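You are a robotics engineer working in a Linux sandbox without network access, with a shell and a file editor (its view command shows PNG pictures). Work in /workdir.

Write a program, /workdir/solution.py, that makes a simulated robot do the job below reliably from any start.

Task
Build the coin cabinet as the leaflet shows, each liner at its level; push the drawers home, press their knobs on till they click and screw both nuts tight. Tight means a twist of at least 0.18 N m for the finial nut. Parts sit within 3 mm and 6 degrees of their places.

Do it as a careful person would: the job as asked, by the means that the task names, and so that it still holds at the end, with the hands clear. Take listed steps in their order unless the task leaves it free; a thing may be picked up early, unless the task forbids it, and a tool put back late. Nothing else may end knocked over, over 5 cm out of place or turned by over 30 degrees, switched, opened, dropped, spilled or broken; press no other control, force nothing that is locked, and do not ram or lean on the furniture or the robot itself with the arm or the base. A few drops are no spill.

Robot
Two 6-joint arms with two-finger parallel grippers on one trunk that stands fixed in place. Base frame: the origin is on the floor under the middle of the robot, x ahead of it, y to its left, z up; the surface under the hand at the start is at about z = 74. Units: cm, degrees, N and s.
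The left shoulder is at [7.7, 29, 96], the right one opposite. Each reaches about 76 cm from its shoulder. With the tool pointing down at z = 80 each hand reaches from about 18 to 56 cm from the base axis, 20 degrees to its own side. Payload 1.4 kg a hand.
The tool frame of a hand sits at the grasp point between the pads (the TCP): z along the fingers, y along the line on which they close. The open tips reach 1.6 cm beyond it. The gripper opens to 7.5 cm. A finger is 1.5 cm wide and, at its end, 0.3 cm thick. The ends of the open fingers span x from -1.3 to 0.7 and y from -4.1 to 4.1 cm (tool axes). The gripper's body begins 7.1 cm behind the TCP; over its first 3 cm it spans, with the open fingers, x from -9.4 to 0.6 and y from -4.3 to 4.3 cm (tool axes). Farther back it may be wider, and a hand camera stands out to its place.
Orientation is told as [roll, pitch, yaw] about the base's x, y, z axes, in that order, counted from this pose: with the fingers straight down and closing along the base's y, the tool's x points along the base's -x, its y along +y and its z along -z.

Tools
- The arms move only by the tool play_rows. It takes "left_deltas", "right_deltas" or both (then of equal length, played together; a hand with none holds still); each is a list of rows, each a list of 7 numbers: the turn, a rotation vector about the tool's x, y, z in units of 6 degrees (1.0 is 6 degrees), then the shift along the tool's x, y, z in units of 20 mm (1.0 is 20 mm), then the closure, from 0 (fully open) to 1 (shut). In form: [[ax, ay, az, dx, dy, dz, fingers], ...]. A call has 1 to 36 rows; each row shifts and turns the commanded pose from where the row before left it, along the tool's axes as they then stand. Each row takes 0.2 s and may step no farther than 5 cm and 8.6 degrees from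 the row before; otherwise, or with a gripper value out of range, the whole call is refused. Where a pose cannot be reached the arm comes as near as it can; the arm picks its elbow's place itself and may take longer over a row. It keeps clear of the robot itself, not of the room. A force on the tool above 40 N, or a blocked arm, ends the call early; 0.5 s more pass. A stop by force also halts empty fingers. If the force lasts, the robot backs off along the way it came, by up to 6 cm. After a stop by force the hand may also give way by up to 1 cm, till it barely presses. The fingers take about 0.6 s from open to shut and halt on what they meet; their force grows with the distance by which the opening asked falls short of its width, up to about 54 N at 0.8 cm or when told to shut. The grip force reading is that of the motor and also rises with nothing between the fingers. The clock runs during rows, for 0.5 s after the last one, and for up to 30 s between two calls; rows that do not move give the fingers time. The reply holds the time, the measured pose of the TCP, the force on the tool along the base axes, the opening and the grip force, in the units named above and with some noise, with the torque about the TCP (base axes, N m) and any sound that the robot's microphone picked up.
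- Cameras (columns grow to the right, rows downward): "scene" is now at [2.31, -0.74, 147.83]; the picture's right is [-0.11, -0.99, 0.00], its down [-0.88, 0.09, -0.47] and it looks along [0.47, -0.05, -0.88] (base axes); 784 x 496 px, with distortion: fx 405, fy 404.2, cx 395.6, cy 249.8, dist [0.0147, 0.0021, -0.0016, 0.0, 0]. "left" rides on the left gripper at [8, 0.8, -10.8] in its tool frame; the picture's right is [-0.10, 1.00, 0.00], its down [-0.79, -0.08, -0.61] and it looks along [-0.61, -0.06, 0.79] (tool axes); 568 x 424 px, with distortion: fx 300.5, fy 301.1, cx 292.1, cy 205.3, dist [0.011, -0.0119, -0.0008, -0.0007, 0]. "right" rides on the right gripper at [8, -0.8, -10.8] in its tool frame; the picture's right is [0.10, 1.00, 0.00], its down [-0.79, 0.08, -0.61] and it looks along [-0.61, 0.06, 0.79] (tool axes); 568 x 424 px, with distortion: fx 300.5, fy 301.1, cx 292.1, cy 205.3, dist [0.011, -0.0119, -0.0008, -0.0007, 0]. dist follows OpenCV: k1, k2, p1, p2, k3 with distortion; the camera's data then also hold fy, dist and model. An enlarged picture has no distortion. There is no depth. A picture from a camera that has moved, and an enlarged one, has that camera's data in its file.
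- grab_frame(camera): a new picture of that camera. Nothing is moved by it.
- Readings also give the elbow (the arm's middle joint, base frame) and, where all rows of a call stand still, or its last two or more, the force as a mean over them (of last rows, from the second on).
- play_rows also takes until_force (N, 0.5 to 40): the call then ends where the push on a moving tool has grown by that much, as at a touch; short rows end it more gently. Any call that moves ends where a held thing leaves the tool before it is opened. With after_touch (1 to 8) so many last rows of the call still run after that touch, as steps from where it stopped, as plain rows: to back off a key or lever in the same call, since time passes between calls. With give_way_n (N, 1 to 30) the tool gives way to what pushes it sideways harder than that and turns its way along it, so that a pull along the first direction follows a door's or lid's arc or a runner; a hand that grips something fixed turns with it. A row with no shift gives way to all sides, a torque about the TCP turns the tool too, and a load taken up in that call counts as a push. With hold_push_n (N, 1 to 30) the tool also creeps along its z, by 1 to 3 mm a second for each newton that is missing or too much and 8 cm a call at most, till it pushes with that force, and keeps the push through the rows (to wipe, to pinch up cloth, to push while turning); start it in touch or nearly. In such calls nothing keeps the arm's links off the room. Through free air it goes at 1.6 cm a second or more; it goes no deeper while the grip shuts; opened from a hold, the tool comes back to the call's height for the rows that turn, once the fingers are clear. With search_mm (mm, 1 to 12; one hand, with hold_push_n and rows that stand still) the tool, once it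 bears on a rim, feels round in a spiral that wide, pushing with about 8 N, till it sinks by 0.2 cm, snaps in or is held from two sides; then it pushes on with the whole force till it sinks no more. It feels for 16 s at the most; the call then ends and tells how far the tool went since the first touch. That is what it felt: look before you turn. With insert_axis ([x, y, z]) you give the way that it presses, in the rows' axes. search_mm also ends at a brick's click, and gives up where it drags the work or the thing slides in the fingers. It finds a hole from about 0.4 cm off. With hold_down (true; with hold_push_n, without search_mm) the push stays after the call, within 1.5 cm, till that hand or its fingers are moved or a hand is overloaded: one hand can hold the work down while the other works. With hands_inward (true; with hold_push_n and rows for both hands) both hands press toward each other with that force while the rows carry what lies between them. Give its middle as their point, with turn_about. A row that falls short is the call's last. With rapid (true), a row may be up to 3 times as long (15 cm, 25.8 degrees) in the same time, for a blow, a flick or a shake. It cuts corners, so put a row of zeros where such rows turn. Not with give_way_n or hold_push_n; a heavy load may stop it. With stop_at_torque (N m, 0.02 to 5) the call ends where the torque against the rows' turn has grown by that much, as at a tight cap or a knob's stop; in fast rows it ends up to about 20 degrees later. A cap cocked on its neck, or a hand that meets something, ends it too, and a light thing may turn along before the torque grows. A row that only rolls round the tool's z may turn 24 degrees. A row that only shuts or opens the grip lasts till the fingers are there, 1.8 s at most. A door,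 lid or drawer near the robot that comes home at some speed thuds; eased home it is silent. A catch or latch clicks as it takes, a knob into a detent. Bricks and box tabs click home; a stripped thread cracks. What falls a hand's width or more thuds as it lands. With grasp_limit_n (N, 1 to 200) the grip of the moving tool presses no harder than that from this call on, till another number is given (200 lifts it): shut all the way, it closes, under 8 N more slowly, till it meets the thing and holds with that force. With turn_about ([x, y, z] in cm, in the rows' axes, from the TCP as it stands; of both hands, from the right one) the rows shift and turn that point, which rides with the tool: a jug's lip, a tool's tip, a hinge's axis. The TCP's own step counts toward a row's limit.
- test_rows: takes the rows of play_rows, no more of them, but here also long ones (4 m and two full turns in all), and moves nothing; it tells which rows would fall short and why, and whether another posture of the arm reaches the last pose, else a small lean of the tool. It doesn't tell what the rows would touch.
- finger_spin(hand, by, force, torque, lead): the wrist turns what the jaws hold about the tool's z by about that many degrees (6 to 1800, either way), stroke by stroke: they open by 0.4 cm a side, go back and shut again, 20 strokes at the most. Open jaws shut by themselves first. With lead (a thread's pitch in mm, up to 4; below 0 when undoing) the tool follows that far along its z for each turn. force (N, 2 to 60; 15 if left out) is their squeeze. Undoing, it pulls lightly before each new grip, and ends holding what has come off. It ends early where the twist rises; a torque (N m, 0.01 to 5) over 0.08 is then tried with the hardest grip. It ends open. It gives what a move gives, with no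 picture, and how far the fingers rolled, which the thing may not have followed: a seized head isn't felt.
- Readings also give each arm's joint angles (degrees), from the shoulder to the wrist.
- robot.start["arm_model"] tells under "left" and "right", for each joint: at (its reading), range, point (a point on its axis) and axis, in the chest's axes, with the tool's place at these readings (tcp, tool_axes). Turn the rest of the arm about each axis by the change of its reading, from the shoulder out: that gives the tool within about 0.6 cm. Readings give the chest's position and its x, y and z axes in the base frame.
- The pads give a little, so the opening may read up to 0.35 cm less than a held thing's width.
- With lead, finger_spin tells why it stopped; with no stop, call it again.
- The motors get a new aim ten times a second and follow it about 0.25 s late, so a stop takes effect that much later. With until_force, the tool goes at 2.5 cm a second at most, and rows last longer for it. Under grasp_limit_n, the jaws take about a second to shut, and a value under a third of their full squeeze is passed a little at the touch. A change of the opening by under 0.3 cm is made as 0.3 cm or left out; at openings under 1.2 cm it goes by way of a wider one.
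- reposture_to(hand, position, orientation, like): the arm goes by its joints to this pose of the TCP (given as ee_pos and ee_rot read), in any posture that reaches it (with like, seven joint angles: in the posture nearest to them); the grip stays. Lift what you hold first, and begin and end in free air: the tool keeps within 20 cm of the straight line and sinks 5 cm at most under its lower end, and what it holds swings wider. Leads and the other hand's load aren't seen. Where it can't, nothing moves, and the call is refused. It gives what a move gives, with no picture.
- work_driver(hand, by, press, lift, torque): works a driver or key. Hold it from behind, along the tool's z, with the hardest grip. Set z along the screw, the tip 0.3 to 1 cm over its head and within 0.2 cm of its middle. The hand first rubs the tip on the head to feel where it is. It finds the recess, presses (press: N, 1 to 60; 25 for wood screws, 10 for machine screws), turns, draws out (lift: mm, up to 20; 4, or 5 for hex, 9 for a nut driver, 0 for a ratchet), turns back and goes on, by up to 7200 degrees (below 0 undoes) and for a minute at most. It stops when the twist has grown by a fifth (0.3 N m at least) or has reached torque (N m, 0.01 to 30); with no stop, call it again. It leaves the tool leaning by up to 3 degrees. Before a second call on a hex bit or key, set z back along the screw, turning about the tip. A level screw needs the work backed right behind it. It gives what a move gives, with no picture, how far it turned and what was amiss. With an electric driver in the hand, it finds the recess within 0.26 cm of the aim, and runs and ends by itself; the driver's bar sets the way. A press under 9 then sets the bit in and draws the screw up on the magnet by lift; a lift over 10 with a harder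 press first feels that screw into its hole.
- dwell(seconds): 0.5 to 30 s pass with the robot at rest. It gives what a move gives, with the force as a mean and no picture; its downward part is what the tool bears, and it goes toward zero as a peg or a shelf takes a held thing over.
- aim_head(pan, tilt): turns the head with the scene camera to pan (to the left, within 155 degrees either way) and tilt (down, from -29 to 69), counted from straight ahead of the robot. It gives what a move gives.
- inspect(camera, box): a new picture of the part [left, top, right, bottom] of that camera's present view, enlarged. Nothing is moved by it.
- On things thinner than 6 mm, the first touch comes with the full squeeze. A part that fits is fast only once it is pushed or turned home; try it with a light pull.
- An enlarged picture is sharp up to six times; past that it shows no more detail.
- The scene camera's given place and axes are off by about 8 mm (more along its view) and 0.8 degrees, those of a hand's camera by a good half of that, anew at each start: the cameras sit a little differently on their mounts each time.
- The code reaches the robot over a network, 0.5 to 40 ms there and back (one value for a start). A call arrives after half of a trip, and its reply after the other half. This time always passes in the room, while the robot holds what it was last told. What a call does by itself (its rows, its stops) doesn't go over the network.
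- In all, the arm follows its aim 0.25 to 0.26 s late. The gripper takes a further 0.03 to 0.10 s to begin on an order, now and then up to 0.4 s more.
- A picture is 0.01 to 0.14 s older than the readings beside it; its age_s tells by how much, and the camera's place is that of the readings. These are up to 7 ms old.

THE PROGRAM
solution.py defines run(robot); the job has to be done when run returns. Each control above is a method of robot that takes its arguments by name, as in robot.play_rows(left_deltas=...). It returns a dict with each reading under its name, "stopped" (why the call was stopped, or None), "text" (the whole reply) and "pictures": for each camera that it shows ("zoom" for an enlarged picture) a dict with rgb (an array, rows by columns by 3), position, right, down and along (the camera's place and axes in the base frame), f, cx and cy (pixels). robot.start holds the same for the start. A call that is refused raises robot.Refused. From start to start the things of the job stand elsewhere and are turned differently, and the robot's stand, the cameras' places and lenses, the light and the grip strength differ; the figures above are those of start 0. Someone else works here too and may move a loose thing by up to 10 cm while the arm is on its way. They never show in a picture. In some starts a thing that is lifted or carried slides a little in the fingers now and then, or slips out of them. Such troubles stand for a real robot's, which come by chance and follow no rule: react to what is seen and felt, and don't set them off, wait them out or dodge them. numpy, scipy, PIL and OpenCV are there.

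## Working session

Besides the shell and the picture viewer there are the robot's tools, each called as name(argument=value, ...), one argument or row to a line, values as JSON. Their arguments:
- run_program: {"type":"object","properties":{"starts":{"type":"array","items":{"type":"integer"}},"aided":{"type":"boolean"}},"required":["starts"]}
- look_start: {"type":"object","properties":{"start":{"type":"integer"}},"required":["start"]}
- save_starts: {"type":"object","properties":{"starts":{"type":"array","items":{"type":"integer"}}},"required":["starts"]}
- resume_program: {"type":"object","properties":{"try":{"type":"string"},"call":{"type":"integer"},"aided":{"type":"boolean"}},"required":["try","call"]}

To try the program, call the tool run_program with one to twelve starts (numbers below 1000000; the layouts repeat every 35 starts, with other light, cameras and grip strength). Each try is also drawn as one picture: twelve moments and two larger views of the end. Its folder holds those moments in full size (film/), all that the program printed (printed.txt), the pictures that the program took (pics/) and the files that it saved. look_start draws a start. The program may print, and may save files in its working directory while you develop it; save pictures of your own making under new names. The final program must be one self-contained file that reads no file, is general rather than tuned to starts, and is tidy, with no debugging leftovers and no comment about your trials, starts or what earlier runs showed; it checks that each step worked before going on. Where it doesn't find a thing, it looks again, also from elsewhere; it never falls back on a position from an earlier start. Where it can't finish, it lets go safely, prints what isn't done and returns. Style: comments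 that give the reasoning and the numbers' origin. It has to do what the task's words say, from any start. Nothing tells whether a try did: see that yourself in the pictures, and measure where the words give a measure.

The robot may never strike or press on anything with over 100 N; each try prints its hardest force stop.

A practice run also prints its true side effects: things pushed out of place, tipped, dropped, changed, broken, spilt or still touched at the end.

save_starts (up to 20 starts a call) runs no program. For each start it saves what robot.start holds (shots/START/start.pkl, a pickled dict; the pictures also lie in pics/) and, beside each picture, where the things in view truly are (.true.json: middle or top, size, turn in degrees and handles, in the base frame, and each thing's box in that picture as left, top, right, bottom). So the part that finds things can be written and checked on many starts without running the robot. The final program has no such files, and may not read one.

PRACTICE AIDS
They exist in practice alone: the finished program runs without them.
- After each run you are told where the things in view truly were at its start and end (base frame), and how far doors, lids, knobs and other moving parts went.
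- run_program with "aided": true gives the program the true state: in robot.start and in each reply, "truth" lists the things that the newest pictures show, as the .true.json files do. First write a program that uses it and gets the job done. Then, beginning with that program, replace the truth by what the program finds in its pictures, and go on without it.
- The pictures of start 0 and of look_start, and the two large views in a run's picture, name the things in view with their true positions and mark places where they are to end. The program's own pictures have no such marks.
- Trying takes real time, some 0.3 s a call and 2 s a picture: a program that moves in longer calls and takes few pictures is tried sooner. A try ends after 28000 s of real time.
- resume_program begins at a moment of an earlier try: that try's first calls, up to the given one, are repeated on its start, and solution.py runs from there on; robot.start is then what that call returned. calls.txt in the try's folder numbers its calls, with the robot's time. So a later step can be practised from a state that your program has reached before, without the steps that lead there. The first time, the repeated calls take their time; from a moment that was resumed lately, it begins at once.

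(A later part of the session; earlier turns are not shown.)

```bash
cd /workdir; sed -n 1,300p src/j_hands.py
```

```text
# ---------------------------------------------------------------------------
# Handling: taking a part, carrying it, feeding it into its seat and letting go
# ---------------------------------------------------------------------------
PARK = np.array([10.0, -30, 95, 80, 0, 0])     # the hand is high, close in and out of the head's view
NUDGED = spread((0.15, 0.15, 0.005), (0.03, 0.03, 0.7))      # the doubt in a thing that may have been touched
# The pads fix a held part's place across the fingers; it may slide and swivel between them.
IN_HAND, SLID = spread((0.25, 0.08, 0.25), (0.7, 2.5, 0.7)), spread((0.9, 0.1, 0.9), (1, 10, 1))


def across_sight(doubt, sight):
    """The doubt with little left of it along a level line of sight, where only the apparent size of a thing would tell."""
    sight = np.r_[unit(sight), 0, 0, 0]
    keep = np.eye(6) - np.clip(1 - 2 * abs(sight[2]), 0, 0.8) * np.outer(sight, sight)
    return keep @ doubt @ keep


class Seat:
    """Where a part goes, and how.

    where() gives its pose from what was last seen of the hosts, a dict of their doubts. It comes in
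    against out, a direction in that pose's frame, and meets something that has to fit at each
    of the gates (cm from home). It is let go at one of the shorts (cm from home), after it has
    been lowered by sink. Until just before the first gate it keeps aside by a vector.
    """

    def __init__(self, where, hosts=None, gates=(), out=EZ, shorts=(0,), air=1.0, sink=0.0, aside=(0, 0, 0)):
        self.where, self.hosts, self.gates, self.out, self.shorts = where, hosts or {}, gates, out, shorts
        self.first, self.sink, self.aside = max(gates, default=0), sink, np.array(aside)
        self.hover = max(self.first, 0.3) + air

    def pose(self, depth, twin):
        return self.where() @ pose(depth * self.out + np.interp(depth - self.first, (0.45, 1.1), (0, 1)) * self.aside) @ twin

    def depth(self, part):
        return at(inv(self.where()), part.world[:3, 3]) @ self.out

    def outward(self):
        return self.where()[:3, :3] @ self.out

    def stops(self, kind):
        return [Stop(self.pose(short, S), self.outward() * (self.hover - short), 0.15 * short, S, short)
                for S in twins(kind) for short in self.shorts]

    def rest(self, depth, twin=np.eye(4)):
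        """The pose in which a part that is let go at this depth comes to rest."""
        return shifted(self.pose(depth, twin), -self.sink * EZ)

    def off(self, part, short=0):
        """How far the worst corner of the part lies from its place; for a round part, the worst end."""
        points = part.shape.corners * ((0, 0, 1) if isinstance(part.shape, Turned) else 1)
        places = [at(self.rest(short, S), points) for S in twins(part.kind)]
        return np.linalg.norm(places - at(part.world, points), axis=2).max(1).min()

    def takes(self, part):
        """Whether the part was seen in its place. If so, its height and tilt are the seat's from now on."""
        depth = np.clip(self.depth(part), 0, max(self.shorts) and max(self.shorts) + 0.5)
        if self.off(part, depth) > (0.6 if self.gates else 1.5):
            return False
        T = min((self.rest(depth, S) for S in twins(part.kind)), key=lambda T: apart(T, part.world)[1])
        part.move_to(nudged(T, gap(part.world, T) * (1, 1, 0, 0, 0, 1)))
        return True


class Hands(Bench):
    def __init__(self, robot):
        super().__init__(robot)
        self.grips = grip_table()

    def clicked(self):
        """Whether a knob has been heard to snap in during the present step."""
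        return 'snap' in self.link.heard

    def travel(self, arm, goal, must=True):
        """Go to the posture through free air. Returns whether there was a way."""
        cargo = upright = None
        if arm.held:
            cargo = np.vstack([skin(p, arm.tool.T) for p in self.parts if arm.tool in p.lineage()])
            upright = arm.held.T[:3, 2] if arm.held.kind == 'drawer' else None
        way = arm.route(goal, self.obstacles(arm.tool), arm.opening, cargo, upright)
        if way is None and must:
            raise Trouble(f'the {arm.name} arm has no free way')
        if way is None:
            return False
        arm.follow(way[1:], 12 if arm.held else 18)
        log('travel', arm.name, len(way) - 1, 'legs to', arm.tool.T[:3, 3], goal.round(), 'lag', arm.aim - arm.q)  #DBG
        return True

    def park(self, arm):
        goal = PARK * (arm.side, 1, 1, 1, 1, 1)
        if np.abs(arm.q - goal).max() > 4:
            self.travel(arm, goal)

    def get_bearings(self, arm, tray):
        """The readings are some degrees off; views of the tray from well above it show by how much."""
        for yaws, lean in (((0, 20, 40), 10), ((-50, -35, -20, 50, 70), -10)):
            q, slack = arm.backward(np.array([pose((min(tray.T[0, 3] - 6, 38), np.clip(tray.T[1, 3], -34, 34), 97),
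                                                   rot(EZ, arm.side * yaw) @ rot(EY, 180 + lean)) for yaw in yaws]))
            self.travel(arm, q[(np.minimum(slack, 5) - 0.01 * np.arange(len(q)) - 5 * arm.unlucky(q)).argmax()])
            if not self.look([arm], {}):
                raise Trouble(f'the {arm.name} hand does not recognise its tray')
        log('errors', arm.errors[:6] * (1, 1, 1, 57, 57, 57), arm.errors[6:])  #DBG

    def best_opening(self, arm, part, T, grip):
        """The opening that leaves the fingers most room as they come to the pose T or leave it."""
        q, width = arm.reach([drawn_back(T, d) for d in spaced(0, grip.back, 1)]), grip.width
        bodies = self.obstacles(part) if isinstance(part.shape, Turned) else self.obstacles()
        spares = np.minimum([SPARE, 0.55, 0.7, 0.9], (FULL_OPENING - width) / 2)
        room = [min(arm.room(q, bodies, width + 2 * s, wary=False).min(), s) + 0.1 * s for s in spares]
        return width + 2 * spares[np.argmax(room)]

    def see_loose(self, arm, part):
        """Measure a part that lies before the hand."""
        around = at(part.world, corners(part.shape.bounds[0] - 1, part.shape.bounds[1] + 1))
        aslant = part.kind in WELL_RADII and part.world[2, 2] < math.cos(math.radians(2))
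        doubt = resting(0.3, 2.5, 0.4 if aslant else 0.06)
        if not (isinstance(part.shape, Turned) and part.parent is None):
            seen = self.look([arm], {part: doubt}, around, around if isinstance(part.shape, Turned) else None)
            part.doubted = not seen
        # Half of a small round outline finds some edge in any attitude, so a fit that is less than good has to beat the others.
        elif not (seen := self.look([arm], {part: across_sight(doubt, part.middle - arm.camera.world[:3, 3])}, around, around, 0.78)):
            point, R = part.middle, part.T[:3, :3]
            self.measure([arm], {})
            if not self.spot(part, [part.T, *self.attitudes(part.kind, *point[:2])], None, (0.4, 8), 0.58):
                self.false_leads.append(point)
            elif part.T[:3, 2] @ R[:, 2] > math.cos(math.radians(15)):
                part.T, seen = pose(part.T[:3, 3], shortest_turn(R[:, 2], part.T[:3, 2]) @ R), True
        if not seen:
            raise Trouble(f'the {part.name} is not where or as it was')

    def close_on(self, arm, part, grip, hold, force=200):
        """Bring the fingers round the part, by sight, and shut them. hold() is the hand's pose for that."""
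        def short(distance):
            return drawn_back(hold(), distance)

        opening = self.best_opening(arm, part, hold(), grip)
        arm.open_to(opening)
        self.travel(arm, arm.reach(short(grip.back)))
        for _ in range(3):
            self.see_loose(arm, part)
            far = arm.miss(short(grip.back), TIPS) > 0.8
            arm.settle(short(grip.back), within=0.2, tries=2)
            if not far:
                break
        # A knob that is nudged rolls far, so the room is judged again from close by.
        if part.kind == 'knob' and arm.room(arm.reach([short(1), hold()]), self.obstacles(part), grip.width + 2 * SPARE,
                                            wary=False).min() < grip.least_room - 0.1:
            raise Trouble(f'there is no room for that grip on the {part.name}')
        if abs(opening - (better := self.best_opening(arm, part, hold(), grip))) > 0.3:
            arm.open_to(better)
        arm.slide(short(0.4))
        arm.settle(hold(), within=0.1, tries=4)
        log(' at grip, miss', gap(arm.tool.T, hold()) * (1, 1, 1, 57, 57, 57), 'opening %.2f' % opening)  #DBG
        self.pinch(arm, part, grip, force)

    def pinch(self, arm, part, grip, force):
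        opening = arm.opening
        arm.open_to(0, grasp_limit_n=force)
        log(' closed', arm.opening)  #DBG
        if not max(grip.width - (0.4 if force == 200 else 1), grip.width / 3) < arm.opening < grip.width + 0.3:
            arm.open_to(opening)
            arm.slide(drawn_back(arm.tool.T, grip.back))
            raise Trouble(f'the fingers missed the {part.name}')

    def take(self, part, move):
        arm, grip, stop = move.arm, move.grip, move.start
        part.T = part.T @ stop.twin
        log('TAKE', part.name, arm.name, 'score %.1f' % move.score, 'tcp', grip.T[:3, 3], 'z', grip.T[:3, 2], 'x', grip.T[:3, 0], 'to', move.end and (move.end.T[:3, 3], round(yaw_of(move.end.T))))  #DBG
        self.park(arm.other)
        self.close_on(arm, part, grip, lambda: part.world @ grip.T)
        part.attach(arm.tool)
        arm.held, arm.grip, part.way_out = part, grip, None
        # The pads have squared the part up; only its place along them and its swivel stay as they were.
        off = part.T @ grip.T
        part.T = pose(off[:3, 3] * (1, 0, 1), rot(EY, math.degrees(rotvec(off)[1]))) @ inv(grip.T)
        arm.slide(shifted(arm.tool.T, stop.out + 0.3 * EZ), 4)
        self.check_grip(arm)

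    def play_both(self, aims):
        """Run both arms through as many aims. Returns why they were stopped, if they were."""
        for i in range(0, len(aims[0]), 36):
            rows = {arm.name + '_deltas': arm.rows(own[i:i + 36]) for arm, own in zip(self.arms, aims)}
            if stopped := self.left.heed(self.link.call('play_rows', **rows)):
                self.right.aim = self.right.q
                return stopped
        return None

    def carry_plinth(self, goal, height):
        """Lift the plinth by both rods, since it would swing round one, and set it down at the goal.

        The hands hold the rods at the height and keep their bearing; the rods roll between the pads.
        """
        plinth, lift = self.plinth, 3.5 * EZ
        midway = nudged(plinth.T, gap(goal, plinth.T) / 2)
        holds = []
        for arm in self.arms:
            rod = (0, arm.side * math.copysign(ROD_Y, midway[1, 1]), height)
            # The hands come from their own sides, so that the arms keep apart when the rods stand in a row.
            grips = [Grip(pose(R=rot(EZ, -arm.side * heading) @ rot(EY, 90 + dip)), 0.5, max(0, 60 - heading) / 15, 3.3)
                     for heading in range(20, 81, 10) for dip in (15, 30, 45)]
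            stops = [Stop(pose(at(T, rod)), lift) for T in (plinth.T, midway, goal)]
            grip = best_grip([arm], stops, grips, self.obstacles(plinth))[1]
            holds.append(lambda T, rod=rod, grip=grip: pose(at(T, rod)) @ grip.T)
            self.close_on(arm, plinth, grip, lambda: holds[-1](plinth.T))
        lags = np.zeros((2, 3))
        for way in ([plinth.T, shifted(plinth.T, lift), shifted(goal, lift)], [shifted(goal, lift), shifted(goal, -0.5 * EZ)]):
            way = [T for A, B in zip(way, way[1:]) for T in line(A, B, 0.9)]
            stopped = self.play_both([arm.reach([shifted(hold(T), lag * min(1, (i + 1) / 3)) for i, T in enumerate(way)])
                                      for arm, hold, lag in zip(self.arms, holds, lags)])
            if stopped:
                break
            # The load pulls the hands off their aims; that is made up for on the way down.
            lags[:, :2] = np.mean([(hold(way[-1]) - arm.tool.T)[:2, 3] for arm, hold in zip(self.arms, holds)], 0)
        log(' carried', *[gap(a.tool.T, h(goal)) * (1, 1, 1, 57, 57, 57) for a, h in zip(self.arms, holds)], [a.opening for a in self.arms])  #DBG
        # Where the hands have got to tells where the plinth is, also if they were stopped on the way.
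        left, right = (arm.tool.T[:3, 3] for arm in self.arms)
        along = (left - right) * np.sign(midway[1, 1])
        plinth.T = flat_pose(*(left + right)[:2] / 2, TABLE_Z, math.degrees(math.atan2(-along[0], along[1])))
        for arm in self.arms:
            if stopped:
                arm.slide(shifted(arm.tool.T, (TABLE_Z + height - arm.tool.T[2, 3]) * EZ), 3)
            arm.relax()
        for arm in self.arms:
            arm.open_to(3)
            arm.slide(drawn_back(arm.tool.T, 4))
        if not self.look(self.arms, {plinth: 9 * NUDGED}, at(plinth.T, plinth.shape.corners)):
            raise Trouble('the plinth is not seen where it was set down')

    def check_grip(self, arm):
        if not arm.holds():
            part, arm.held = arm.held, None
            part.attach(None)
            part.found = False
            raise Trouble(f'the {part.name} has slipped out of the {arm.name} hand')

    def spots(self, part, barred=()):
        """Free, level places between and on the trays where the part can wait, clear of the barred bodies."""
        frame, stops, lo, hi = self.between, [], *part.shape.bounds
        # A flat part may jut a little over the table's edge; a round one keeps away from it.
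        edge = TABLE_FRONT + (2.5 if isinstance(part.shape, Turned) else -2)
        for x, y in itertools.product((-18, *range(-16, 17, 4)), range(-56, 41, 4)):
            point = at(frame, (x, y, 0))
            level = self.level_at(point)
            for yaw, tilt in itertools.product(range(0, 360, 30), {'knob': [90], 'nut': [0, 90, 122]}.get(part.kind, [0])):
                T = tilted(part.kind, *point[:2], level, yaw, tilt) if tilt else \
                    flat_pose(*point[:2], level, yaw) @ pose(-(lo + hi) / 2 * (1, 1, 0))
                outline = at(T, corners(lo - 0.7, hi + 0.7))
                if all(self.level_at(c) == level for c in outline[::2]) and at(inv(frame), outline)[:, 0].min() > edge:
                    stops.append(Stop(T, 1.5 * EZ, 0.01 * abs(y) + tilt / 200 * (part.kind == 'nut'), np.eye(4)))
        balls = skin(part, part.world)
        others = [b for b in self.obstacles(part) if b not in (self.fixtures['table'], *self.trays.values())]
        centres = placed(balls, np.array([s.T for s in stops]))
        room = clearance(centres, balls[:, 3], others + self.holders + list(barred))
        # Open places are tried first, since the hand needs far more room than the part.
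        for stop, space in zip(stops, clearance(centres.mean(1, keepdims=True), np.zeros(1), others, 12.0)):
            stop.cost += 0.05 * (12 - space)
        return [s for s, r in zip(stops, room) if r > 1.0]

    def set_aside(self, part, spots):
        move = self.plan(part, spots, list) if spots else None
        if move is None:
            raise Trouble(f'there is no place to set the {part.name} aside')
        self.take(part, move)
        self.set_down(move.arm, move.end)

    def best_stop(self, arm, stops):
        """The stop that the arm serves best with the grip that it has, or None."""
        grip = Grip(inv(arm.held.T), arm.grip.width, 0, arm.grip.back, arm.grip.firm)
        score = ease(arm, stops, [grip], self.obstacles(arm.tool))[:, 0]
        return stops[score.argmax()] if np.isfinite(score.max()) else None

    def plan(self, part, ends, spots):
        return best_move(self.arms, self.grips[part.kind], pick_stops(part), ends, self.obstacles(part), spots)

    def set_down(self, arm, spot):
        self.put(arm, Seat(lambda: spot.T, out=spot.T[2, :3]), Stop(spot.T, spot.out, twin=spot.twin, short=0), None)

    def fetch(self, part, seat):
        """Get the part into a hand that can take it to the seat. Returns that arm and its stop there."""
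        for _ in range(4):
            arm, spot = next((a for a in self.arms if a.held is part), None), None
            ends = seat.stops(part.kind)
            if arm is None:
                move = self.plan(part, ends, lambda: self.spots(part))
                if move is None and isinstance(part.shape, Turned):
                    # One that has tumbled may need more carries to get the right way up.
                    move = self.plan(part, self.spots(part), list)
                if move is None and part.kind == 'knob':
                    stop = pick_stops(part)[0]
                    move = Move(*best_grip(self.arms, [stop], squeezes(), self.obstacles(part)), stop, None, 0)
                if move is None:
                    raise Trouble(f'no hand can bring the {part.name} to its place')
                self.take(part, move)
                arm, spot = move.arm, None if move.end in ends else move.end
            if spot is None:
                end = self.best_stop(arm, seat.stops(part.kind))
                if end is not None:
                    return arm, end
                spot = self.best_stop(arm, self.spots(part))
                if spot is None:
                    raise Trouble(f'there is no place to change the grip on the {part.name}')
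```

```bash
cd /workdir; sed -n 300,580p src/j_hands.py
```

```text
                    raise Trouble(f'there is no place to change the grip on the {part.name}')
            self.set_down(arm, spot)
        raise Trouble(f'no grip on the {part.name} suits its place')

    def watch(self, arm, point, subjects=(), postures=(), distances=(7, 11, 16), outward=EZ):
        """Bring the free hand's camera to where it sees the point from another side than the head does.

        The subjects should show round the point, from its outward side, and the other arm needs room at each of its postures.
        """
        turns = [rot(EZ, azimuth) @ rot(EY, 90 + dip) @ rot(EZ, roll)
                 for azimuth in range(-120, 121, 15) for dip in (10, 30, 50, 70) for roll in range(0, 360, 45)]
        # These places in the tool's frame show in the free half of the picture, well beyond the fingertips.
        T = np.array([pose(point, R) @ pose((0.45 * (d - 7), 0, -d)) for R in turns for d in distances])
        q, slack = arm.backward(T)
        eyes = at_many(T, arm.camera.T[:3, 3])
        sine = np.linalg.norm(np.cross(unit(point - eyes), unit(point - self.head.T[:3, 3])), axis=1)
        score = sine - 0.02 * np.linalg.norm(point - eyes, axis=1) - 0.0005 * np.abs(q - arm.q).sum(1) - 0.5 * arm.unlucky(q)
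        score -= 0.8 * np.clip(0.3 - unit(eyes - point) @ outward, 0, 1)
        order = [k for k in np.argsort(-score) if slack[k] > 8 and sine[k] > 0.5][:400]
        worker, here = arm.other, arm.other.q
        for worker.q in [*postures, here]:
            worker.tool.T = worker.forward(worker.q)[1]
            order = [k for k, room in zip(order, arm.room(q[order], self.obstacles(), FULL_OPENING)) if room > 1.25] if order else []
        centres, radii = worker.balls()
        marks = [at(s.world, s.shape.outline(at(inv(s.world), self.head.T[:3, 3]))[0]) for s in subjects]
        marks = [m[np.argsort(np.linalg.norm(m - point, axis=1))[:300:6]] for m in marks]

        def shown(eye, points):
            rays = unit(points - eye)
            along = np.clip((centres - eye) @ rays.T, 0, np.linalg.norm(points - eye, axis=1))
            cut = (np.linalg.norm(eye + along[..., None] * rays - centres[:, None], axis=2) < radii[:, None]).any(0)
            return np.mean(~cut & ~hidden(points, eye, self.things()))

        order = sorted(order[:90], key=lambda k: -score[k] - 0.4 * sum(math.log(shown(eyes[k], m) + 0.02) for m in marks))
        arm.open_to(FULL_OPENING)
        for k in order[:3]:
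            log(' watch', arm.name, 'from', eyes[k] - point, 'sine %.2f' % sine[k], [round(shown(eyes[k], m), 2) for m in marks])  #DBG
            if self.travel(arm, q[k], must=False):
                return True
        return False

    def nose(self, part, seat, twin):
        """The corners of the end that goes in first, in the part's frame."""
        return part.shape.corners[np.argsort(part.shape.corners @ (twin[:3, :3].T @ seat.out))[:4]]

    def see_held(self, arms, seat, points, shaken=False):
        """Measure the held part against its hosts, with a close look at these points of it. Returns whether it was seen.

        Hosts that have been shaken may lie well off their places.
        """
        self.check_grip(arms[0])
        part, wide = arms[0].held, {host: 12 * doubt for host, doubt in seat.hosts.items()}
        around = at(part.world, corners(points.min(0) - 2, points.max(0) + 2))
        hosts, before, pivot = wide if shaken else seat.hosts, part.T, np.array([-0.4, 0, 0.8])
        if self.look(arms, {**hosts, part: IN_HAND}, around, around if isinstance(part.shape, Turned) else None):
            # A knob that is seen clear of the pads has been taken for something behind it.
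            if part.kind != 'knob' or at(part.T, [(0, 0, 0.4), (0, 0, 1.5)])[:, 2].min() < FINGERTIP:
                return True
            part.T = before
            return self.measure(arms, {**hosts, part: IN_HAND / 25}, 0.3)
        # The part may have swivelled about the middle of the pads.
        for angle in (0, 20, -20, 40, -40):
            part.T = pose(pivot, rot(EY, angle)) @ pose(-pivot) @ before
            if self.measure(arms, {**wide, part: SLID}, 0.62 if angle else 0.5):
                return True
        part.T = before
        return False

    def line_up(self, arms, seat, twin, within):
        """Hold the part just clear of its seat and square to it, by sight."""
        arm, part = arms[0], arms[0].held
        for _ in range(4):
            # A part can be set down by feel alone.
            if not self.see_held(arms, seat, self.nose(part, seat, twin)) and seat.gates:
                raise Trouble(f'the {part.name} or its place is not seen')
            goal, points = seat.pose(seat.hover, twin) @ inv(part.T), at(part.T, self.nose(part, seat, twin))
            miss = arm.miss(goal, points)
            log('  line up: miss %.2f' % miss, gap(part.world, seat.pose(seat.hover, twin)) * (1, 1, 1, 57, 57, 57))  #DBG
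            arm.settle(goal, points, within, 3)
            if miss < 3 * within:
                break

    def astray(self, arm, seat, twin):
        """How far the held part's nose lies beside its way in, at the worst corner."""
        part = arm.held
        return arm.miss(seat.pose(seat.depth(part), twin) @ inv(part.T), at(part.T, self.nose(part, seat, twin)))

    def step(self, arm, seat, twin, stride, steer):
        """Move the held part in by the stride and take out the share steer of its sideways error."""
        part = arm.held
        now = seat.depth(part)
        here, *ahead = arm.reach([seat.pose(d, twin) @ inv(part.T) for d in spaced(now, now - stride, 1)])
        arm.play(arm.paced(arm.aim + ahead - here + steer * (here - arm.q), 4))
        log('   step %.2f -> %.2f astray %.2f' % (stride, seat.depth(part), self.astray(arm, seat, twin)), gap(inv(seat.where()) @ part.world, inv(seat.where()) @ seat.pose(seat.depth(part), twin)) * (1, 1, 1, 57, 57, 57), 'lag', (arm.aim - arm.q).round(1), 'F', arm.force)  #DBG
        self.check_grip(arm)
        return now - seat.depth(part)

    def feed(self, arm, seat, twin, depth, stride, steer, patience):
        """Move the held part in to the depth. Returns False if something stops it.

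        patience is by how many cm the part may fall behind its steps; 0.1 cm is 2 to 3 N downward.
        Sideways the arm is softer, and both the steps and the patience grow with that.
        """
        owed, scale = 0.0, np.clip(arm.softness(seat.outward(), arm.tool.T[:3, 3]) / 0.1, 1, 3)
        while (left := seat.depth(arm.held) - depth) > 0.04:
            asked = min(stride * math.sqrt(scale), left + 0.02 + owed)
            owed = max(0, owed + asked - self.step(arm, seat, twin, asked, steer))
            if owed > patience * scale:
                return False
            # A long part that has caught with one corner swivels in the fingers and pushes the hand aside.
            if 1 < seat.depth(arm.held) < seat.first and self.astray(arm, seat, twin) > 0.75:
                raise Trouble(f'the {arm.held.name} has caught')
        return True

    def wiggle(self, arm, seat, twin, radius):
        """Rub the part round on what stops it, in three widening turns, until it sinks in."""
        part = arm.held
        now = seat.depth(part)
        nose = at(part.world, self.nose(part, seat, twin).mean(0))
        push = arm.lead(-2.5 * seat.outward(), nose)
        # The arm is stiff upward, so a level seat gets half the radius that way.
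        sideways = seat.where()[:3, 1]
        across = np.cross(seat.outward(), sideways) * (1, 1, 0.5)
        for shares in np.linspace(0, 1, 36).reshape(3, 12):
            poses = []
            for share in shares:
                angle, r = 6 * np.pi * share, radius * (0.4 + 0.6 * share)
                T = seat.where() @ pose(now * seat.out, rot(seat.out, 3 * r * math.sin(1.6 * angle))) @ twin @ inv(part.T)
                poses.append(shifted(T, r * (math.cos(angle) * across + math.sin(angle) * sideways)))
            # While the joints keep moving, their friction cancels out: the spiral needs no lead but the push.
            arm.play(arm.reach(poses) + push)
            log('   wiggle %.2f: %.2f' % (radius, seat.depth(part)), gap(inv(seat.where()) @ part.world, inv(seat.where()) @ seat.pose(seat.depth(part), twin)) * (1, 1, 1, 57, 57, 57), 'lag', (arm.aim - arm.q).round(1), 'F', arm.force)  #DBG
            if now - seat.depth(part) > 0.15:
                break
        arm.play(arm.paced([arm.reach(seat.pose(seat.depth(part), twin) @ inv(part.T)) + push], 4))

    def pass_gate(self, arm, seat, twin, gate, steer):
        """Ease the part through a place where it has to fit. Returns whether it went through."""
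        beyond = max(gate - 0.6, gate / 2)
        for radius in (0.6, 0.9, 1.2, None):
            if self.feed(arm, seat, twin, beyond, 0.17, steer, 0.3 if radius == 0.6 else 0.4) or self.clicked():
                return True
            if radius:
                self.wiggle(arm, seat, twin, radius)
        return False

    def feed_in(self, arm, seat, stop):
        """Take the part from its hover through the gates and home. Returns whether it got there."""
        part, twin, first = arm.held, stop.twin, seat.first
        # The joints take up their play on the way down; the last errors go just above the first gate.
        self.feed(arm, seat, twin, first + 0.3, 0.25, 0.7, 1.2)
        for _ in range(5 * bool(seat.gates)):
            if self.astray(arm, seat, twin) > 0.08 and seat.depth(part) > first + 0.05:
                self.step(arm, seat, twin, 0.02, 0.7)
        for gate in seat.gates:
            if gate < first and not self.feed(arm, seat, twin, gate + 0.25, 0.8, 0.2, 0.7):
                return False
            if not self.pass_gate(arm, seat, twin, gate, 0.3 if gate == first else 0):
                return False
        self.feed(arm, seat, twin, stop.short + 0.3, 0.8, 0.3 * bool(seat.sink), 0.7)
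        # A part that goes all the way is fed on until it bears on its seat; sideways that would shove the host along.
        self.feed(arm, seat, twin, stop.short or (-0.6 if seat.outward()[2] > 0.5 else -0.15), 0.17, 0, 0.25)
        if seat.depth(part) > stop.short + 0.3:
            return False
        if seat.sink:
            rest = seat.rest(seat.depth(part))
            self.feed(arm, Seat(lambda: rest), twin, 0, 0.25, 0, 0.6)
        return True

    def let_go(self, arm, host):
        part = arm.held
        arm.relax()
        part.attach(host)
        arm.held = None
        arm.open_to(self.best_opening(arm, part, arm.tool.T, arm.grip))
        arm.slide(drawn_back(arm.tool.T, arm.grip.back + 0.3))

    def looks_home(self, arms, seat, stop):
        """A host that slid away under the push would have felt the same as a part that went in."""
        part = arms[0].held
        self.see_held(arms, seat, part.shape.corners)
        log('  fed in: off %.2f' % seat.off(part, stop.short))  #DBG
        return seat.off(part, stop.short) < 0.55

    def put(self, arm, seat, stop, host, finish=None):
        """Carry the held part to its seat, feed it in and let go. finish() fastens it or checks on it before that."""
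        part, twin, arms = arm.held, stop.twin, [arm]
        log('PUT', part.name, arm.name, seat.where()[:3, 3], stop.short)  #DBG
        self.travel(arm, arm.reach(seat.pose(seat.hover + 0.4, twin) @ inv(part.T)))
        if seat.gates:
            way = [seat.pose(d, twin) @ inv(part.T) for d in spaced(seat.hover, stop.short, 5)]
            mouth = at(seat.pose(seat.gates[0], twin), self.nose(part, seat, twin).mean(0))
            postures = list(arm.reach(way + [drawn_back(way[-1], arm.grip.back)]))
            if self.watch(arm.other, mouth, [part, *seat.hosts], postures, outward=seat.outward()):
                arms.append(arm.other)
        for _ in range(4):
            self.line_up(arms, seat, twin, 0.12 if seat.gates else 0.3)
            # After a stop by force the part is drawn out as after any other failure, if it is still held.
            with contextlib.suppress(Trouble):
                if self.feed_in(arm, seat, stop) and (finish is None or finish(arms, seat, stop)):
                    break
            self.check_grip(arm)
            if self.clicked():
                break
            arm.relax()
            arm.slide(shifted(arm.tool.T, seat.outward() * (seat.hover + 0.5 - seat.depth(part))), 4)
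            seen = self.see_held(arms, seat, part.shape.corners, shaken=True)
            log('  drawn out', seen, seat.depth(part))  #DBG
            # A pin that has stuck in its hole draws the drawer along; the fingertips will press it on.
            if seen and part.kind == 'knob' and seat.depth(part) < 0.8 * PIN_LENGTH:
                break
        else:
            raise Trouble(f'the {part.name} does not go in')
        self.let_go(arm, host)
        around = at(part.world, part.shape.corners)
        seen = (self.look(arms, {**seat.hosts, part: spread(0.15, 1)}, around, around if isinstance(part.shape, Turned) else None)
                or self.measure(arms, {**{host: 9 * doubt for host, doubt in seat.hosts.items()}, part: spread(0.3, 2)}))
        log(' placed', part.name, seen, 'off %.2f' % seat.off(part, stop.short), gap(inv(seat.where()) @ part.world, inv(seat.where()) @ seat.pose(stop.short, twin)) * (1, 1, 1, 57, 57, 57))  #DBG
        if not (seen and seat.takes(part)):
            raise Trouble(f'the {part.name} is not seen in its place')

    def find_in_seat(self, part, seat, host):
        """Look for a part that was let go or lost near its seat. Returns whether it is home there.

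        One that has stuck on its way in counts as loose again.
        """
        arm = min(self.arms, key=lambda a: np.linalg.norm(a.base - seat.where()[:3, 3]))
        part.found, part.parent = True, host
        part.move_to(seat.rest(0))
        arms = [arm] * self.watch(arm, part.middle, [part], outward=seat.outward())
        around = at(part.world, part.shape.corners)
        self.look(arms, seat.hosts or {self.plinth: NUDGED}, around, around if isinstance(part.shape, Turned) else None)
        doubt = spread(0.15 + 0.4 * np.abs(host.world[:3, :3].T @ seat.outward()), 2)
        for depth in spaced(0, seat.first, 1.2):
            part.move_to(seat.rest(depth))
            if self.measure(arms, {**seat.hosts, part: doubt}, SEEN):
                if seat.takes(part):
                    return True
                part.way_out = seat.outward() * (seat.hover - seat.depth(part))
                part.attach(None)
                return False
        part.attach(None)
        part.found = False
        return False

    def push(self, body, point, seat, beyond, doubt, finish=None):
        """Push the body into its seat, and try to by beyond, with the fingertips at this point of its front.

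        finish() may press on from there.
        """
        def see():
            if not self.look([arm], {**seat.hosts, body: doubt}, at(body.world, body.shape.corners)):
                raise Trouble(f'the {body.name} is not seen')

        # The room is judged with the body at home and the fingers a little short of it.
        now, way_out = body.world, seat.outward() * (seat.depth(body) + 1)
        body.move_to(seat.where())
        try:
            arm, grip = best_grip(self.arms, [Stop(seat.pose(0.4, pose(point)), way_out)], pokes(), self.obstacles())
        finally:
            body.move_to(now)
        poke = pose(point) @ grip.T
        self.park(arm.other)
        arm.open_to(0, grasp_limit_n=20)
        self.travel(arm, arm.reach(seat.pose(seat.depth(body) + 1.3, poke)))
        see()
        arm.settle(seat.pose(seat.depth(body) + 0.6, poke), within=0.2, tries=2)
        arm.slide(seat.pose(0.3, poke), 3)
        arm.settle(seat.pose(-beyond, poke), within=0.08, tries=4)
        log(' pushed', gap(arm.tool.T, seat.pose(0, poke)) * (1, 1, 1, 57, 57, 57), arm.force)  #DBG
        if finish:
            finish(arm)
        arm.relax()
        arm.slide(seat.pose(2.5, poke))
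        body.move_to(seat.where())
        see()
```

```bash
cd /workdir; cat src/i_grips.py; cat dev/prelude.py
```

```text
# ---------------------------------------------------------------------------
# Ways to hold each part, and the choice of arm, grip and, if need be, a place to change grip
# ---------------------------------------------------------------------------
SPARE = 0.4         # the least gap between an opened finger and the part
PANELS = {'left side': 1.2, 'right side': 1.2, 'back': 3.0, 'board': 1.8}    # cm that clear their holders


class Grip:
    """The tool's pose in a part's frame, the width between the fingers, and how much it is disliked.

    back is how far the hand draws back along its fingers to be well clear of the part. A grip that is
    not firm will do to move a part, but not to fit it.
    """

    def __init__(self, T, width, cost, back=2.8, firm=True):
        self.T, self.width, self.cost, self.back, self.firm = T, width, cost, back, firm
        # As a last resort a finger may brush against something.
        self.least_room = 0.05 if firm else -0.2


def drawn_back(T, distance):
    """One tool pose or many, drawn back along the fingers."""
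    return shifted(T, -np.asarray(distance)[..., None] * T[..., :3, 2])


def pinches(tips, across, tilts, width, cost=0.0, down=-EZ, firm=True):
    """Grips that close along across and reach down to one of the tips, leaning by the tilts."""
    grips = []
    for tip, tilt, y in itertools.product(tips, tilts, (across, -across)):
        z = rot(across, tilt) @ down
        # A leaning finger reaches the tip with its lower corner, 0.72 cm from its middle.
        end = tip + 0.72 * np.clip(tilt / 30, -1, 1) * np.cross(across, z)
        T = pose(end - FINGERTIP * z, np.c_[np.cross(y, z), y, z])
        grips.append(Grip(T, width, cost + 0.3 * (tilt / 60) ** 2, firm=firm))
    return grips


def grip_table():
    leans, fine = range(-75, 76, 15), range(-60, 61, 5)
    # A side is held above its upper rail, the drawer's front above the liner.
    side = pinches([(x, 0, 9.5) for x in (-3.5, -1, 2)], EY, leans, 1.32)
    liner = pinches([(0, 0, 0.85)], EX, leans[1:-1], 0.42) + pinches([(0, 0, 0.85)], EY, leans[1:-1], 2.7, 1, firm=False)
    table = {
        'left side': side, 'right side': side,
        'back': pinches([(0, y, 9.6) for y in (-3, -1.5, 0, 1.5, 3)], EX, fine, 0.5),
        'drawer': [g for y in (-3.7, -2, 0, 2, 3.7) for g in pinches([(0.395, y, 1.15)], EX, leans[1:-1], 0.79, 0.03 * abs(y))]
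        + pinches([(9.33, 0, 0.6)], EX, leans[2:-2], 0.48, 0.8)
        + pinches([(x, y, 0.6) for x in (4, 7) for y in both(5.475)], EY, leans[2:-2], 0.51, 0.8),
        'top': pinches([(-0.83, 0, 1.45)], EX, leans[1:-1], 3.86) + pinches([(-0.83, 0, 1.45)], EY, leans[1:-1], 5.92, 0.1),
        'board': pinches([(0, y, 2.3) for y in (-2.5, 0, 2.5)], EX, fine, 0.6),
        # At the end of its reach the hand lies so flat that its camera leaves only the nut's upper part to hold.
        'nut': pinches([(0, 0, 0.35)], EY, (-45, -30, 0, 30, 45), NUT_WIDTH)
        + pinches([(-0.3, 0, 0.75)], EY, (49, 53), NUT_WIDTH, 1, firm=False)
        # One that has tumbled is taken from whichever side is up.
        + [grip for down in (rot(EY, tilt) @ -EZ for tilt in range(60, 181, 15))
           for grip in pinches([0.8 * EZ + 0.6 * down], EY, (0,), NUT_WIDTH, 1, down, False)],
        # A knob is taken from the side at which it may lie uppermost.
        # One that lies in a tight place may be taken barely below its middle or by its two ends,
        # and one that stands on its head from the side of its pin.
        'knob': pinches([(-0.62, 0, 1.25)], EY, (-15, 0, 15), 1.8, down=-EX)
        + pinches([(-0.62, 0, 1.5)], EY, (-55, -50, -45, -40, -35, -25), 1.8, down=-EX)
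        + pinches([(-0.15, 0, 1.0)], EY, (-30, -15, 0, 15, 30), 1.8, 1.5, -EX, False)
        + pinches([(-0.62, 0, 0.55)] + [(-0.15, y, 0.55) for y in (-0.4, 0, 0.4)], EZ, (0,), 2.5, 2, -EX, False)
        + pinches([(-0.3, 0, 0.9)], EY, (45, 55), 1.8, 1.5, -EX, False),
        **dict.fromkeys(WELL_RADII, liner)}
    backs = np.arange(2.8, 7, 0.5)
    for kind, grips in table.items():
        def room(grip, opening, distances):
            balls = hand_balls(opening)
            T = np.array([drawn_back(grip.T, d) for d in distances])
            return clearance(placed(balls, T), balls[:, 3], [Body(kind, SHAPES[kind])])

        # Drop the grips for which the hand would run into the part itself, or takes long to get clear of it.
        table[kind] = []
        for grip in grips:
            clear = room(grip, 0, backs) > 0.7
            if clear.any() and (kind in ('nut', 'knob') or room(grip, grip.width + 2 * SPARE, (0, 1, 2)).min() > 0.1):
                grip.back = backs[clear.argmax()]
                table[kind].append(grip)
    return table


def squeezes():
    """Last resorts for a knob that has rolled to the wall. The fingers close at any angle to it, and turn it if they
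    do not hold it. Only a lean of about 38 degrees keeps the camera off the wall and the hand's heel off the table."""
    z, r = SHAPES['knob'].profile.T
    grips = []
    for angle in range(0, 180, 10):
        across = rot(EX, angle) @ EZ
        lo, hi = (z * across[2] - r * abs(across[1])).min(), (z * across[2] + r * abs(across[1])).max()
        middle = 0.95 * EZ + ((lo + hi) / 2 - 0.95 * across[2]) * across - 0.72 * EX
        tips = [middle + offset * np.cross(EX, across) for offset in (-0.5, 0, 0.5)]
        grips += pinches(tips, across, (-38, -20, 20, 38), hi - lo, abs(wrap(angle, 90)) / 15, -EX, False)
    return grips


def hooks(kind):
    """Grips that reach forward over the top edge of an upright panel, to pull it along by."""
    lo, hi = SHAPES[kind].bounds
    grips = []
    for y, tilt, lean, roll, facing in itertools.product(
            (-2.5, 0, 2.5), (15, 25, 35), (-40, -20, 0, 20, 40), both(90), (0, 180)):
        R = rot(EZ, facing) @ rot(EY, 180 - tilt) @ rot(EZ, roll) @ rot(EY, lean)
        # The pads meet the panel with their tips on one face and at its top edge on the other.
        width = (hi[0] - lo[0]) / math.cos(math.radians(tilt)) + 1.5 * math.sin(math.radians(tilt))
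        grips.append(Grip(pose((0, y, hi[2] - 0.8) - 0.8 * R[:, 2], R), width, tilt / 30 + abs(lean) / 60 + abs(y) / 8))
    return grips


def pokes():
    """Ways to touch a face that looks along -x with the shut fingers' tips, in the frame of the point touched."""
    grips = []
    for dip, heading, roll in itertools.product(range(15, 91, 15), range(-45, 46, 15), range(0, 360, 90)):
        R = rot(EZ, heading) @ rot(EY, 90 + dip) @ rot(EZ, roll)
        tips = corners((-0.8, -0.3, FINGERTIP), (0.65, 0.3, FINGERTIP)) @ R.T
        foremost = tips[tips[:, 0] > tips[:, 0].max() - 0.01].mean(0)
        # The hand's camera should be in front of the face, to see it.
        blind = R[0] @ (8, 0, -10.8) - foremost[0] > -2
        grips.append(Grip(pose(-foremost, R), 0, abs(heading) / 40 + 0.3 * (roll % 180 > 0) + 2 * blind))
    return grips


def rakes():
    """Ways to lay the shut fingers flat on a thing, with their tips beyond it, in a frame at its top whose x looks away.

    With its camera at the side the hand can lie flatter, and so reach farther, than for any grip.
    """
    turns = [(rot(EY, 180 - tilt) @ rot(EZ, roll), tilt / 10) for tilt in range(54, 70, 3) for roll in both(90)]
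    return [Grip(pose(1.3 * EX - FINGERTIP * R[:, 2], R), 0, cost) for R, cost in turns]


def spinners():
    """Grips for turning a nut. The grasp point lies beside the wrist's axis, so a small lean keeps the wrist
    more still. The nut lies well inside the pads, since at their straight edge it would be squeezed out."""
    return [pinches([(0, 0, 0.35)], EY, (tilt,), NUT_WIDTH)[0].T @ pose((0.35, 0, 0)) for tilt in (-8, 0, -16, 8)]


def twins(kind):
    """The turns about its own z after which a part of this kind looks the same."""
    count = 24 if kind in ('nut', 'knob') else 2 if kind == 'back' or kind in WELL_RADII else 1
    return [flat_pose(0, 0, 0, 360 * i / count) for i in range(count)]


class Stop:
    """A pose in which a part is taken or left, the way out of it (cm, base axes), and its cost.

    twin is the turn of the part that it stands for; short, at a seat, is how far from home the part is left.
    """

    def __init__(self, T, out, cost=0.0, twin=None, short=None):
        self.T, self.out, self.cost, self.twin, self.short = T, np.asarray(out, float), cost, twin, short


def ease(arm, stops, grips, bodies=None, most=300, wary=False):
    """How well the arm can serve each stop with each grip: 0 at best, -inf if not at all.

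    Without bodies only the joints are judged. With them, the most promising pairs are also checked
    for room: on the way in with the part, and on the way out with opened fingers. The other arm
    is taken to make way, unless wary.
    """
    T = np.array([s.T for s in stops])[:, None] @ np.array([g.T for g in grips])
    out = np.array([s.out for s in stops])[:, None]
    back = np.array([g.back for g in grips])
    keys = [drawn_back(T, back * k) for k in (0, 0.5, 1)] + [shifted(T, out * k) for k in (0.3, 0.65, 1)]
    q, slack = arm.backward(np.stack(keys, 2))
    slack = np.where(np.abs(np.diff(q[:, :, [2, 1, 0, 3, 4, 5]], axis=2)).max((2, 3)) < 45, slack.min(2), -1)
    score = np.where(slack > 1.5, -3 * np.exp(-slack / 5), -np.inf) - np.array([s.cost for s in stops])[:, None]
    score -= 2.5 * arm.unlucky(q).max(2)
    score[np.outer([s.short is not None for s in stops], [not g.firm for g in grips])] = -np.inf
    # Poses that put the hand's heel or its camera into the table need no closer check.
    score[(T[..., 2, :3] @ PALM_BALLS[:, :3].T + T[..., 2, 3:] - PALM_BALLS[:, 3]).min(-1) < TABLE_Z - 0.2] = -np.inf
    if bodies is None:
        return score
    # Each grip's best stops come first.
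    order = np.argsort((np.argsort(np.argsort(-score, 0), 0) - 0.1 * score).ravel())[:most]
    pairs = np.array(np.unravel_index(order[np.isfinite(score.ravel()[order])], score.shape)).T
    checked = np.full(score.shape, -np.inf)
    widths = np.array([g.width for g in grips])
    for width in set(widths[pairs[:, 1]]):
        i, j = pairs[widths[pairs[:, 1]] == width].T
        room = arm.room(q[i, j].reshape(-1, 6), bodies, width + 2 * SPARE, wary=wary).reshape(-1, 6).min(1)
        least = np.array([grips[k].least_room for k in j])
        checked[i, j] = np.where(room > least, score[i, j] - 2 * np.exp(-np.maximum(room, least) / 0.25), -np.inf)
    return checked


def pick_stops(part):
    out = PANELS.get(part.kind, 2.0) * EZ if part.way_out is None else part.way_out
    # A round part's turns are counted from the one in which its x is uppermost.
    first = flat_pose(0, 0, 0, math.degrees(math.atan2(part.world[2, 1], part.world[2, 0])) * isinstance(part.shape, Turned))
    return [Stop(part.world @ first @ S, out, twin=first @ S) for S in twins(part.kind)]


def best_grip(arms, stops, grips, bodies, wary=False):
    """The arm and the grip that serve all of the stops best."""
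    score = np.array([ease(arm, stops, grips, bodies, 600, wary).sum(0) - [g.cost for g in grips] for arm in arms])
    if not np.isfinite(score.max()):
        raise Trouble('no hand reaches there')
    k, j = np.unravel_index(score.argmax(), score.shape)
    log('GRIP', arms[k].name, score.max(), grips[j].T[:3, 3], 'z', grips[j].T[:3, 2], 'x', grips[j].T[:3, 0])  #DBG
    return arms[k], grips[j]


class Move:
    """One carry: the arm, the grip, and the stops at its two ends."""

    def __init__(self, arm, grip, start, end, score):
        self.arm, self.grip, self.start, self.end, self.score = arm, grip, start, end, score


def best_move(arms, grips, starts, ends, bodies, spots):
    """The best carry from one of the starts to one of the ends, or the first of two by way of a spot.

    The bodies are in the way; spots() lists free places on the table.
    """
    dislike = np.array([g.cost for g in grips])
    take = {arm: ease(arm, starts, grips, bodies, 450) - dislike for arm in arms}
    leave = {arm: ease(arm, ends, grips, bodies) for arm in arms}
    moves = []
    for arm in arms:
        total = take[arm].max(0) + leave[arm].max(0)
        j = total.argmax()
        moves.append(Move(arm, grips[j], starts[take[arm][:, j].argmax()], ends[leave[arm][:, j].argmax()], total[j]))
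    # A change of grip costs about as much as a joint right at its limit.
    detour = 3.0
    if max(m.score for m in moves) < -detour - 1 and (places := spots()):
        def totals(stops, obstacles):
            """Per stop the score of the best pair of carries, and the arm and grip of the first."""
            first, second = np.full((2, len(stops), len(arms), len(grips)), -np.inf)
            for k, arm in enumerate(arms):
                before, after = take[arm].max(0), leave[arm].max(0) - dislike
                used = np.flatnonzero(np.isfinite(np.maximum(before, after)))
                if len(used):
                    there = ease(arm, stops, [grips[j] for j in used], obstacles, 500)
                    first[:, k, used], second[:, k, used] = before[used] + there, after[used] + there
            first, second = first.reshape(len(stops), -1), second.reshape(len(stops), -1)
            return first.max(1) + second.max(1) - detour, first.argmax(1)

        rough = totals(places, None)[0]
        ranked = [places[i] for i in np.argsort(-rough) if np.isfinite(rough[i])]
        for batch in [ranked[:24]] + [ranked[24 + k::max(8, len(ranked) // 24)] for k in range(8)]:
            if batch:
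                total, first = totals(batch, bodies)
                i = total.argmax()
                k, j = divmod(first[i], len(grips))
                moves.append(Move(arms[k], grips[j], starts[take[arms[k]][:, j].argmax()], batch[i], total[i]))
                if total[i] > -detour - 2.5:
                    break
    move = max(moves, key=lambda m: m.score)
    return move if np.isfinite(move.score) else None
import os, traceback, glob, copy
np.set_printoptions(precision=2, suppress=True, linewidth=200)
_log = open('dbg.txt', 'w'); _t0 = time.time(); _snaps = [0]
def log(*a):
    _log.write(' '.join(map(str, a)) + '\n'); _log.flush()
def _draw(view, bodies, blockers):
    im = view.rgb[..., ::-1].copy(); im[view.usable == 0] = im[view.usable == 0] // 4 * 3 + np.uint8([40, 0, 0])
    for b in bodies:
        t = Trace(view, b, blockers, 4)
        if not t.count: continue
        way, w = t.match(1.0)
        for p, a, c in zip(t.pixels, way, w):
            cv2.circle(im, tuple(int(v) for v in np.rint(p * 16)), 12, (0, 255, 0) if abs(a) < 1.2 and c > 0.15 else (255, 0, 255), -1, cv2.LINE_AA, 4)
    return im
def snap(views, seen, things):
    _snaps[0] += 1
    if SNAPS:
        os.makedirs('s', exist_ok=True)
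        ims = [_draw(v, seen, things) for v in views]; h = max(i.shape[0] for i in ims)
        cv2.imwrite('s/%03d.jpg' % _snaps[0], np.hstack([np.pad(i, ((0, h - i.shape[0]), (0, 0), (0, 0))) for i in ims]), [1, 88])
    return '#%d c%d' % (_snaps[0], _R.calls)
class Counted:
    def __init__(s, robot): s.r = robot; s.calls = 0; s.start = robot.start; s.Refused = robot.Refused; s.last = None
    def __getattr__(s, name):
        f = getattr(s.r, name)
        def call(**k):
            out = f(**k); s.calls += 1
            if name not in ('grab_frame', 'inspect'):
                s.last = out
                extra = {n: v for n, v in out.items() if n not in s.start and not n.endswith('mean force') and n not in ('truth',) and 'joints allow' not in n and n != 'stops so far'}
                if out['stopped'] or extra: log('      REPLY', name, out['stopped'], extra)
            elif 'heard' in out or 'snap' in str(out.get('text')): log('      REPLY', name, out.get('heard'), 'in text' * ('snap' in str(out.get('text'))))
            return out
        return call
class _P(pickle.Pickler):
    def persistent_id(s, o):
        if isinstance(o, Counted): return 'robot'
        for k, v in SHAPES.items():
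            if o is v: return 'shape ' + k
        if isinstance(o, Body) or isinstance(o, Shape) or isinstance(o, Limb) or isinstance(o, View) or isinstance(o, Bench): pass
    def reducer_override(s, o):
        if isinstance(o, type) and globals().get(o.__name__) is o and o.__module__ == __name__: return _cls, (o.__name__,)
        if isinstance(o, View): return _view, (cv2.imencode('.jpg', o.rgb, [1, 97])[1], cv2.imencode('.png', o.usable)[1]), {k: v for k, v in o.__dict__.items() if k not in ('rgb', 'tone', 'usable')}
        return NotImplemented
import types
_m = types.ModuleType('_devmod'); sys.modules['_devmod'] = _m
def _cls(name): return globals()[name]
_cls.__module__ = '_devmod'; _m._cls = _cls
def _view(rgb, usable):
    v = View.__new__(View); v.rgb = cv2.imdecode(rgb, 1); v.usable = cv2.imdecode(usable, 0)
    v.tone = np.log(cv2.GaussianBlur(v.rgb.astype(np.float32), (0, 0), 0.7) + 25.0); return v
_view.__module__ = '_devmod'; _m._view = _view
def dump(job, *args):
    if SNAPS:
        os.makedirs('s', exist_ok=True); keep = job.grips; job.grips = None
        _P(open('s/%03d.pkl' % (_snaps[0] + 1), 'wb')).dump((job, args)); job.grips = keep
class _U(pickle.Unpickler):
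    def persistent_load(s, k): return _R if k == 'robot' else SHAPES[k[6:]]
def checkpoint(job, name):
    keep = job.grips, getattr(job, 'views', None); job.grips = job.views = None
    _P(open('ck_%s.pkl' % name.replace(' ', '_'), 'wb')).dump((job, _R.calls))
    job.grips, job.views = keep
    log('=== CHECKPOINT', name, 'call', _R.calls, 'real %.0f' % (time.time() - _t0), 't', _R.last and _R.last['t'])
def dev_job(robot):
    global _R
    _R = Counted(robot)
    if not RESUME: return Job(_R), None
    job, _R.calls = _U(open(RESUME, 'rb')).load(); job.grips = grip_table()
    job.fixtures['wall'].shape = slab(both(70), (-60, -34.5), (0, 100))
    job.link = Link(_R)
    for a in job.arms:
        a.link = job.link; a.taboos = []; a.shyness = getattr(a, 'shyness', 0.0)
    job.fixtures['plate'].shape = slab(*PLATE); job.false_leads = getattr(job, 'false_leads', [])
    if not hasattr(job, 'homes'):
        job.note_trays()
        for h, t in zip(job.holders, job.trays.values()): h.T, h.parent = np.eye(4), t
    return job, RESTEP or os.path.basename(RESUME)[3:-4].replace('_', ' ')
```

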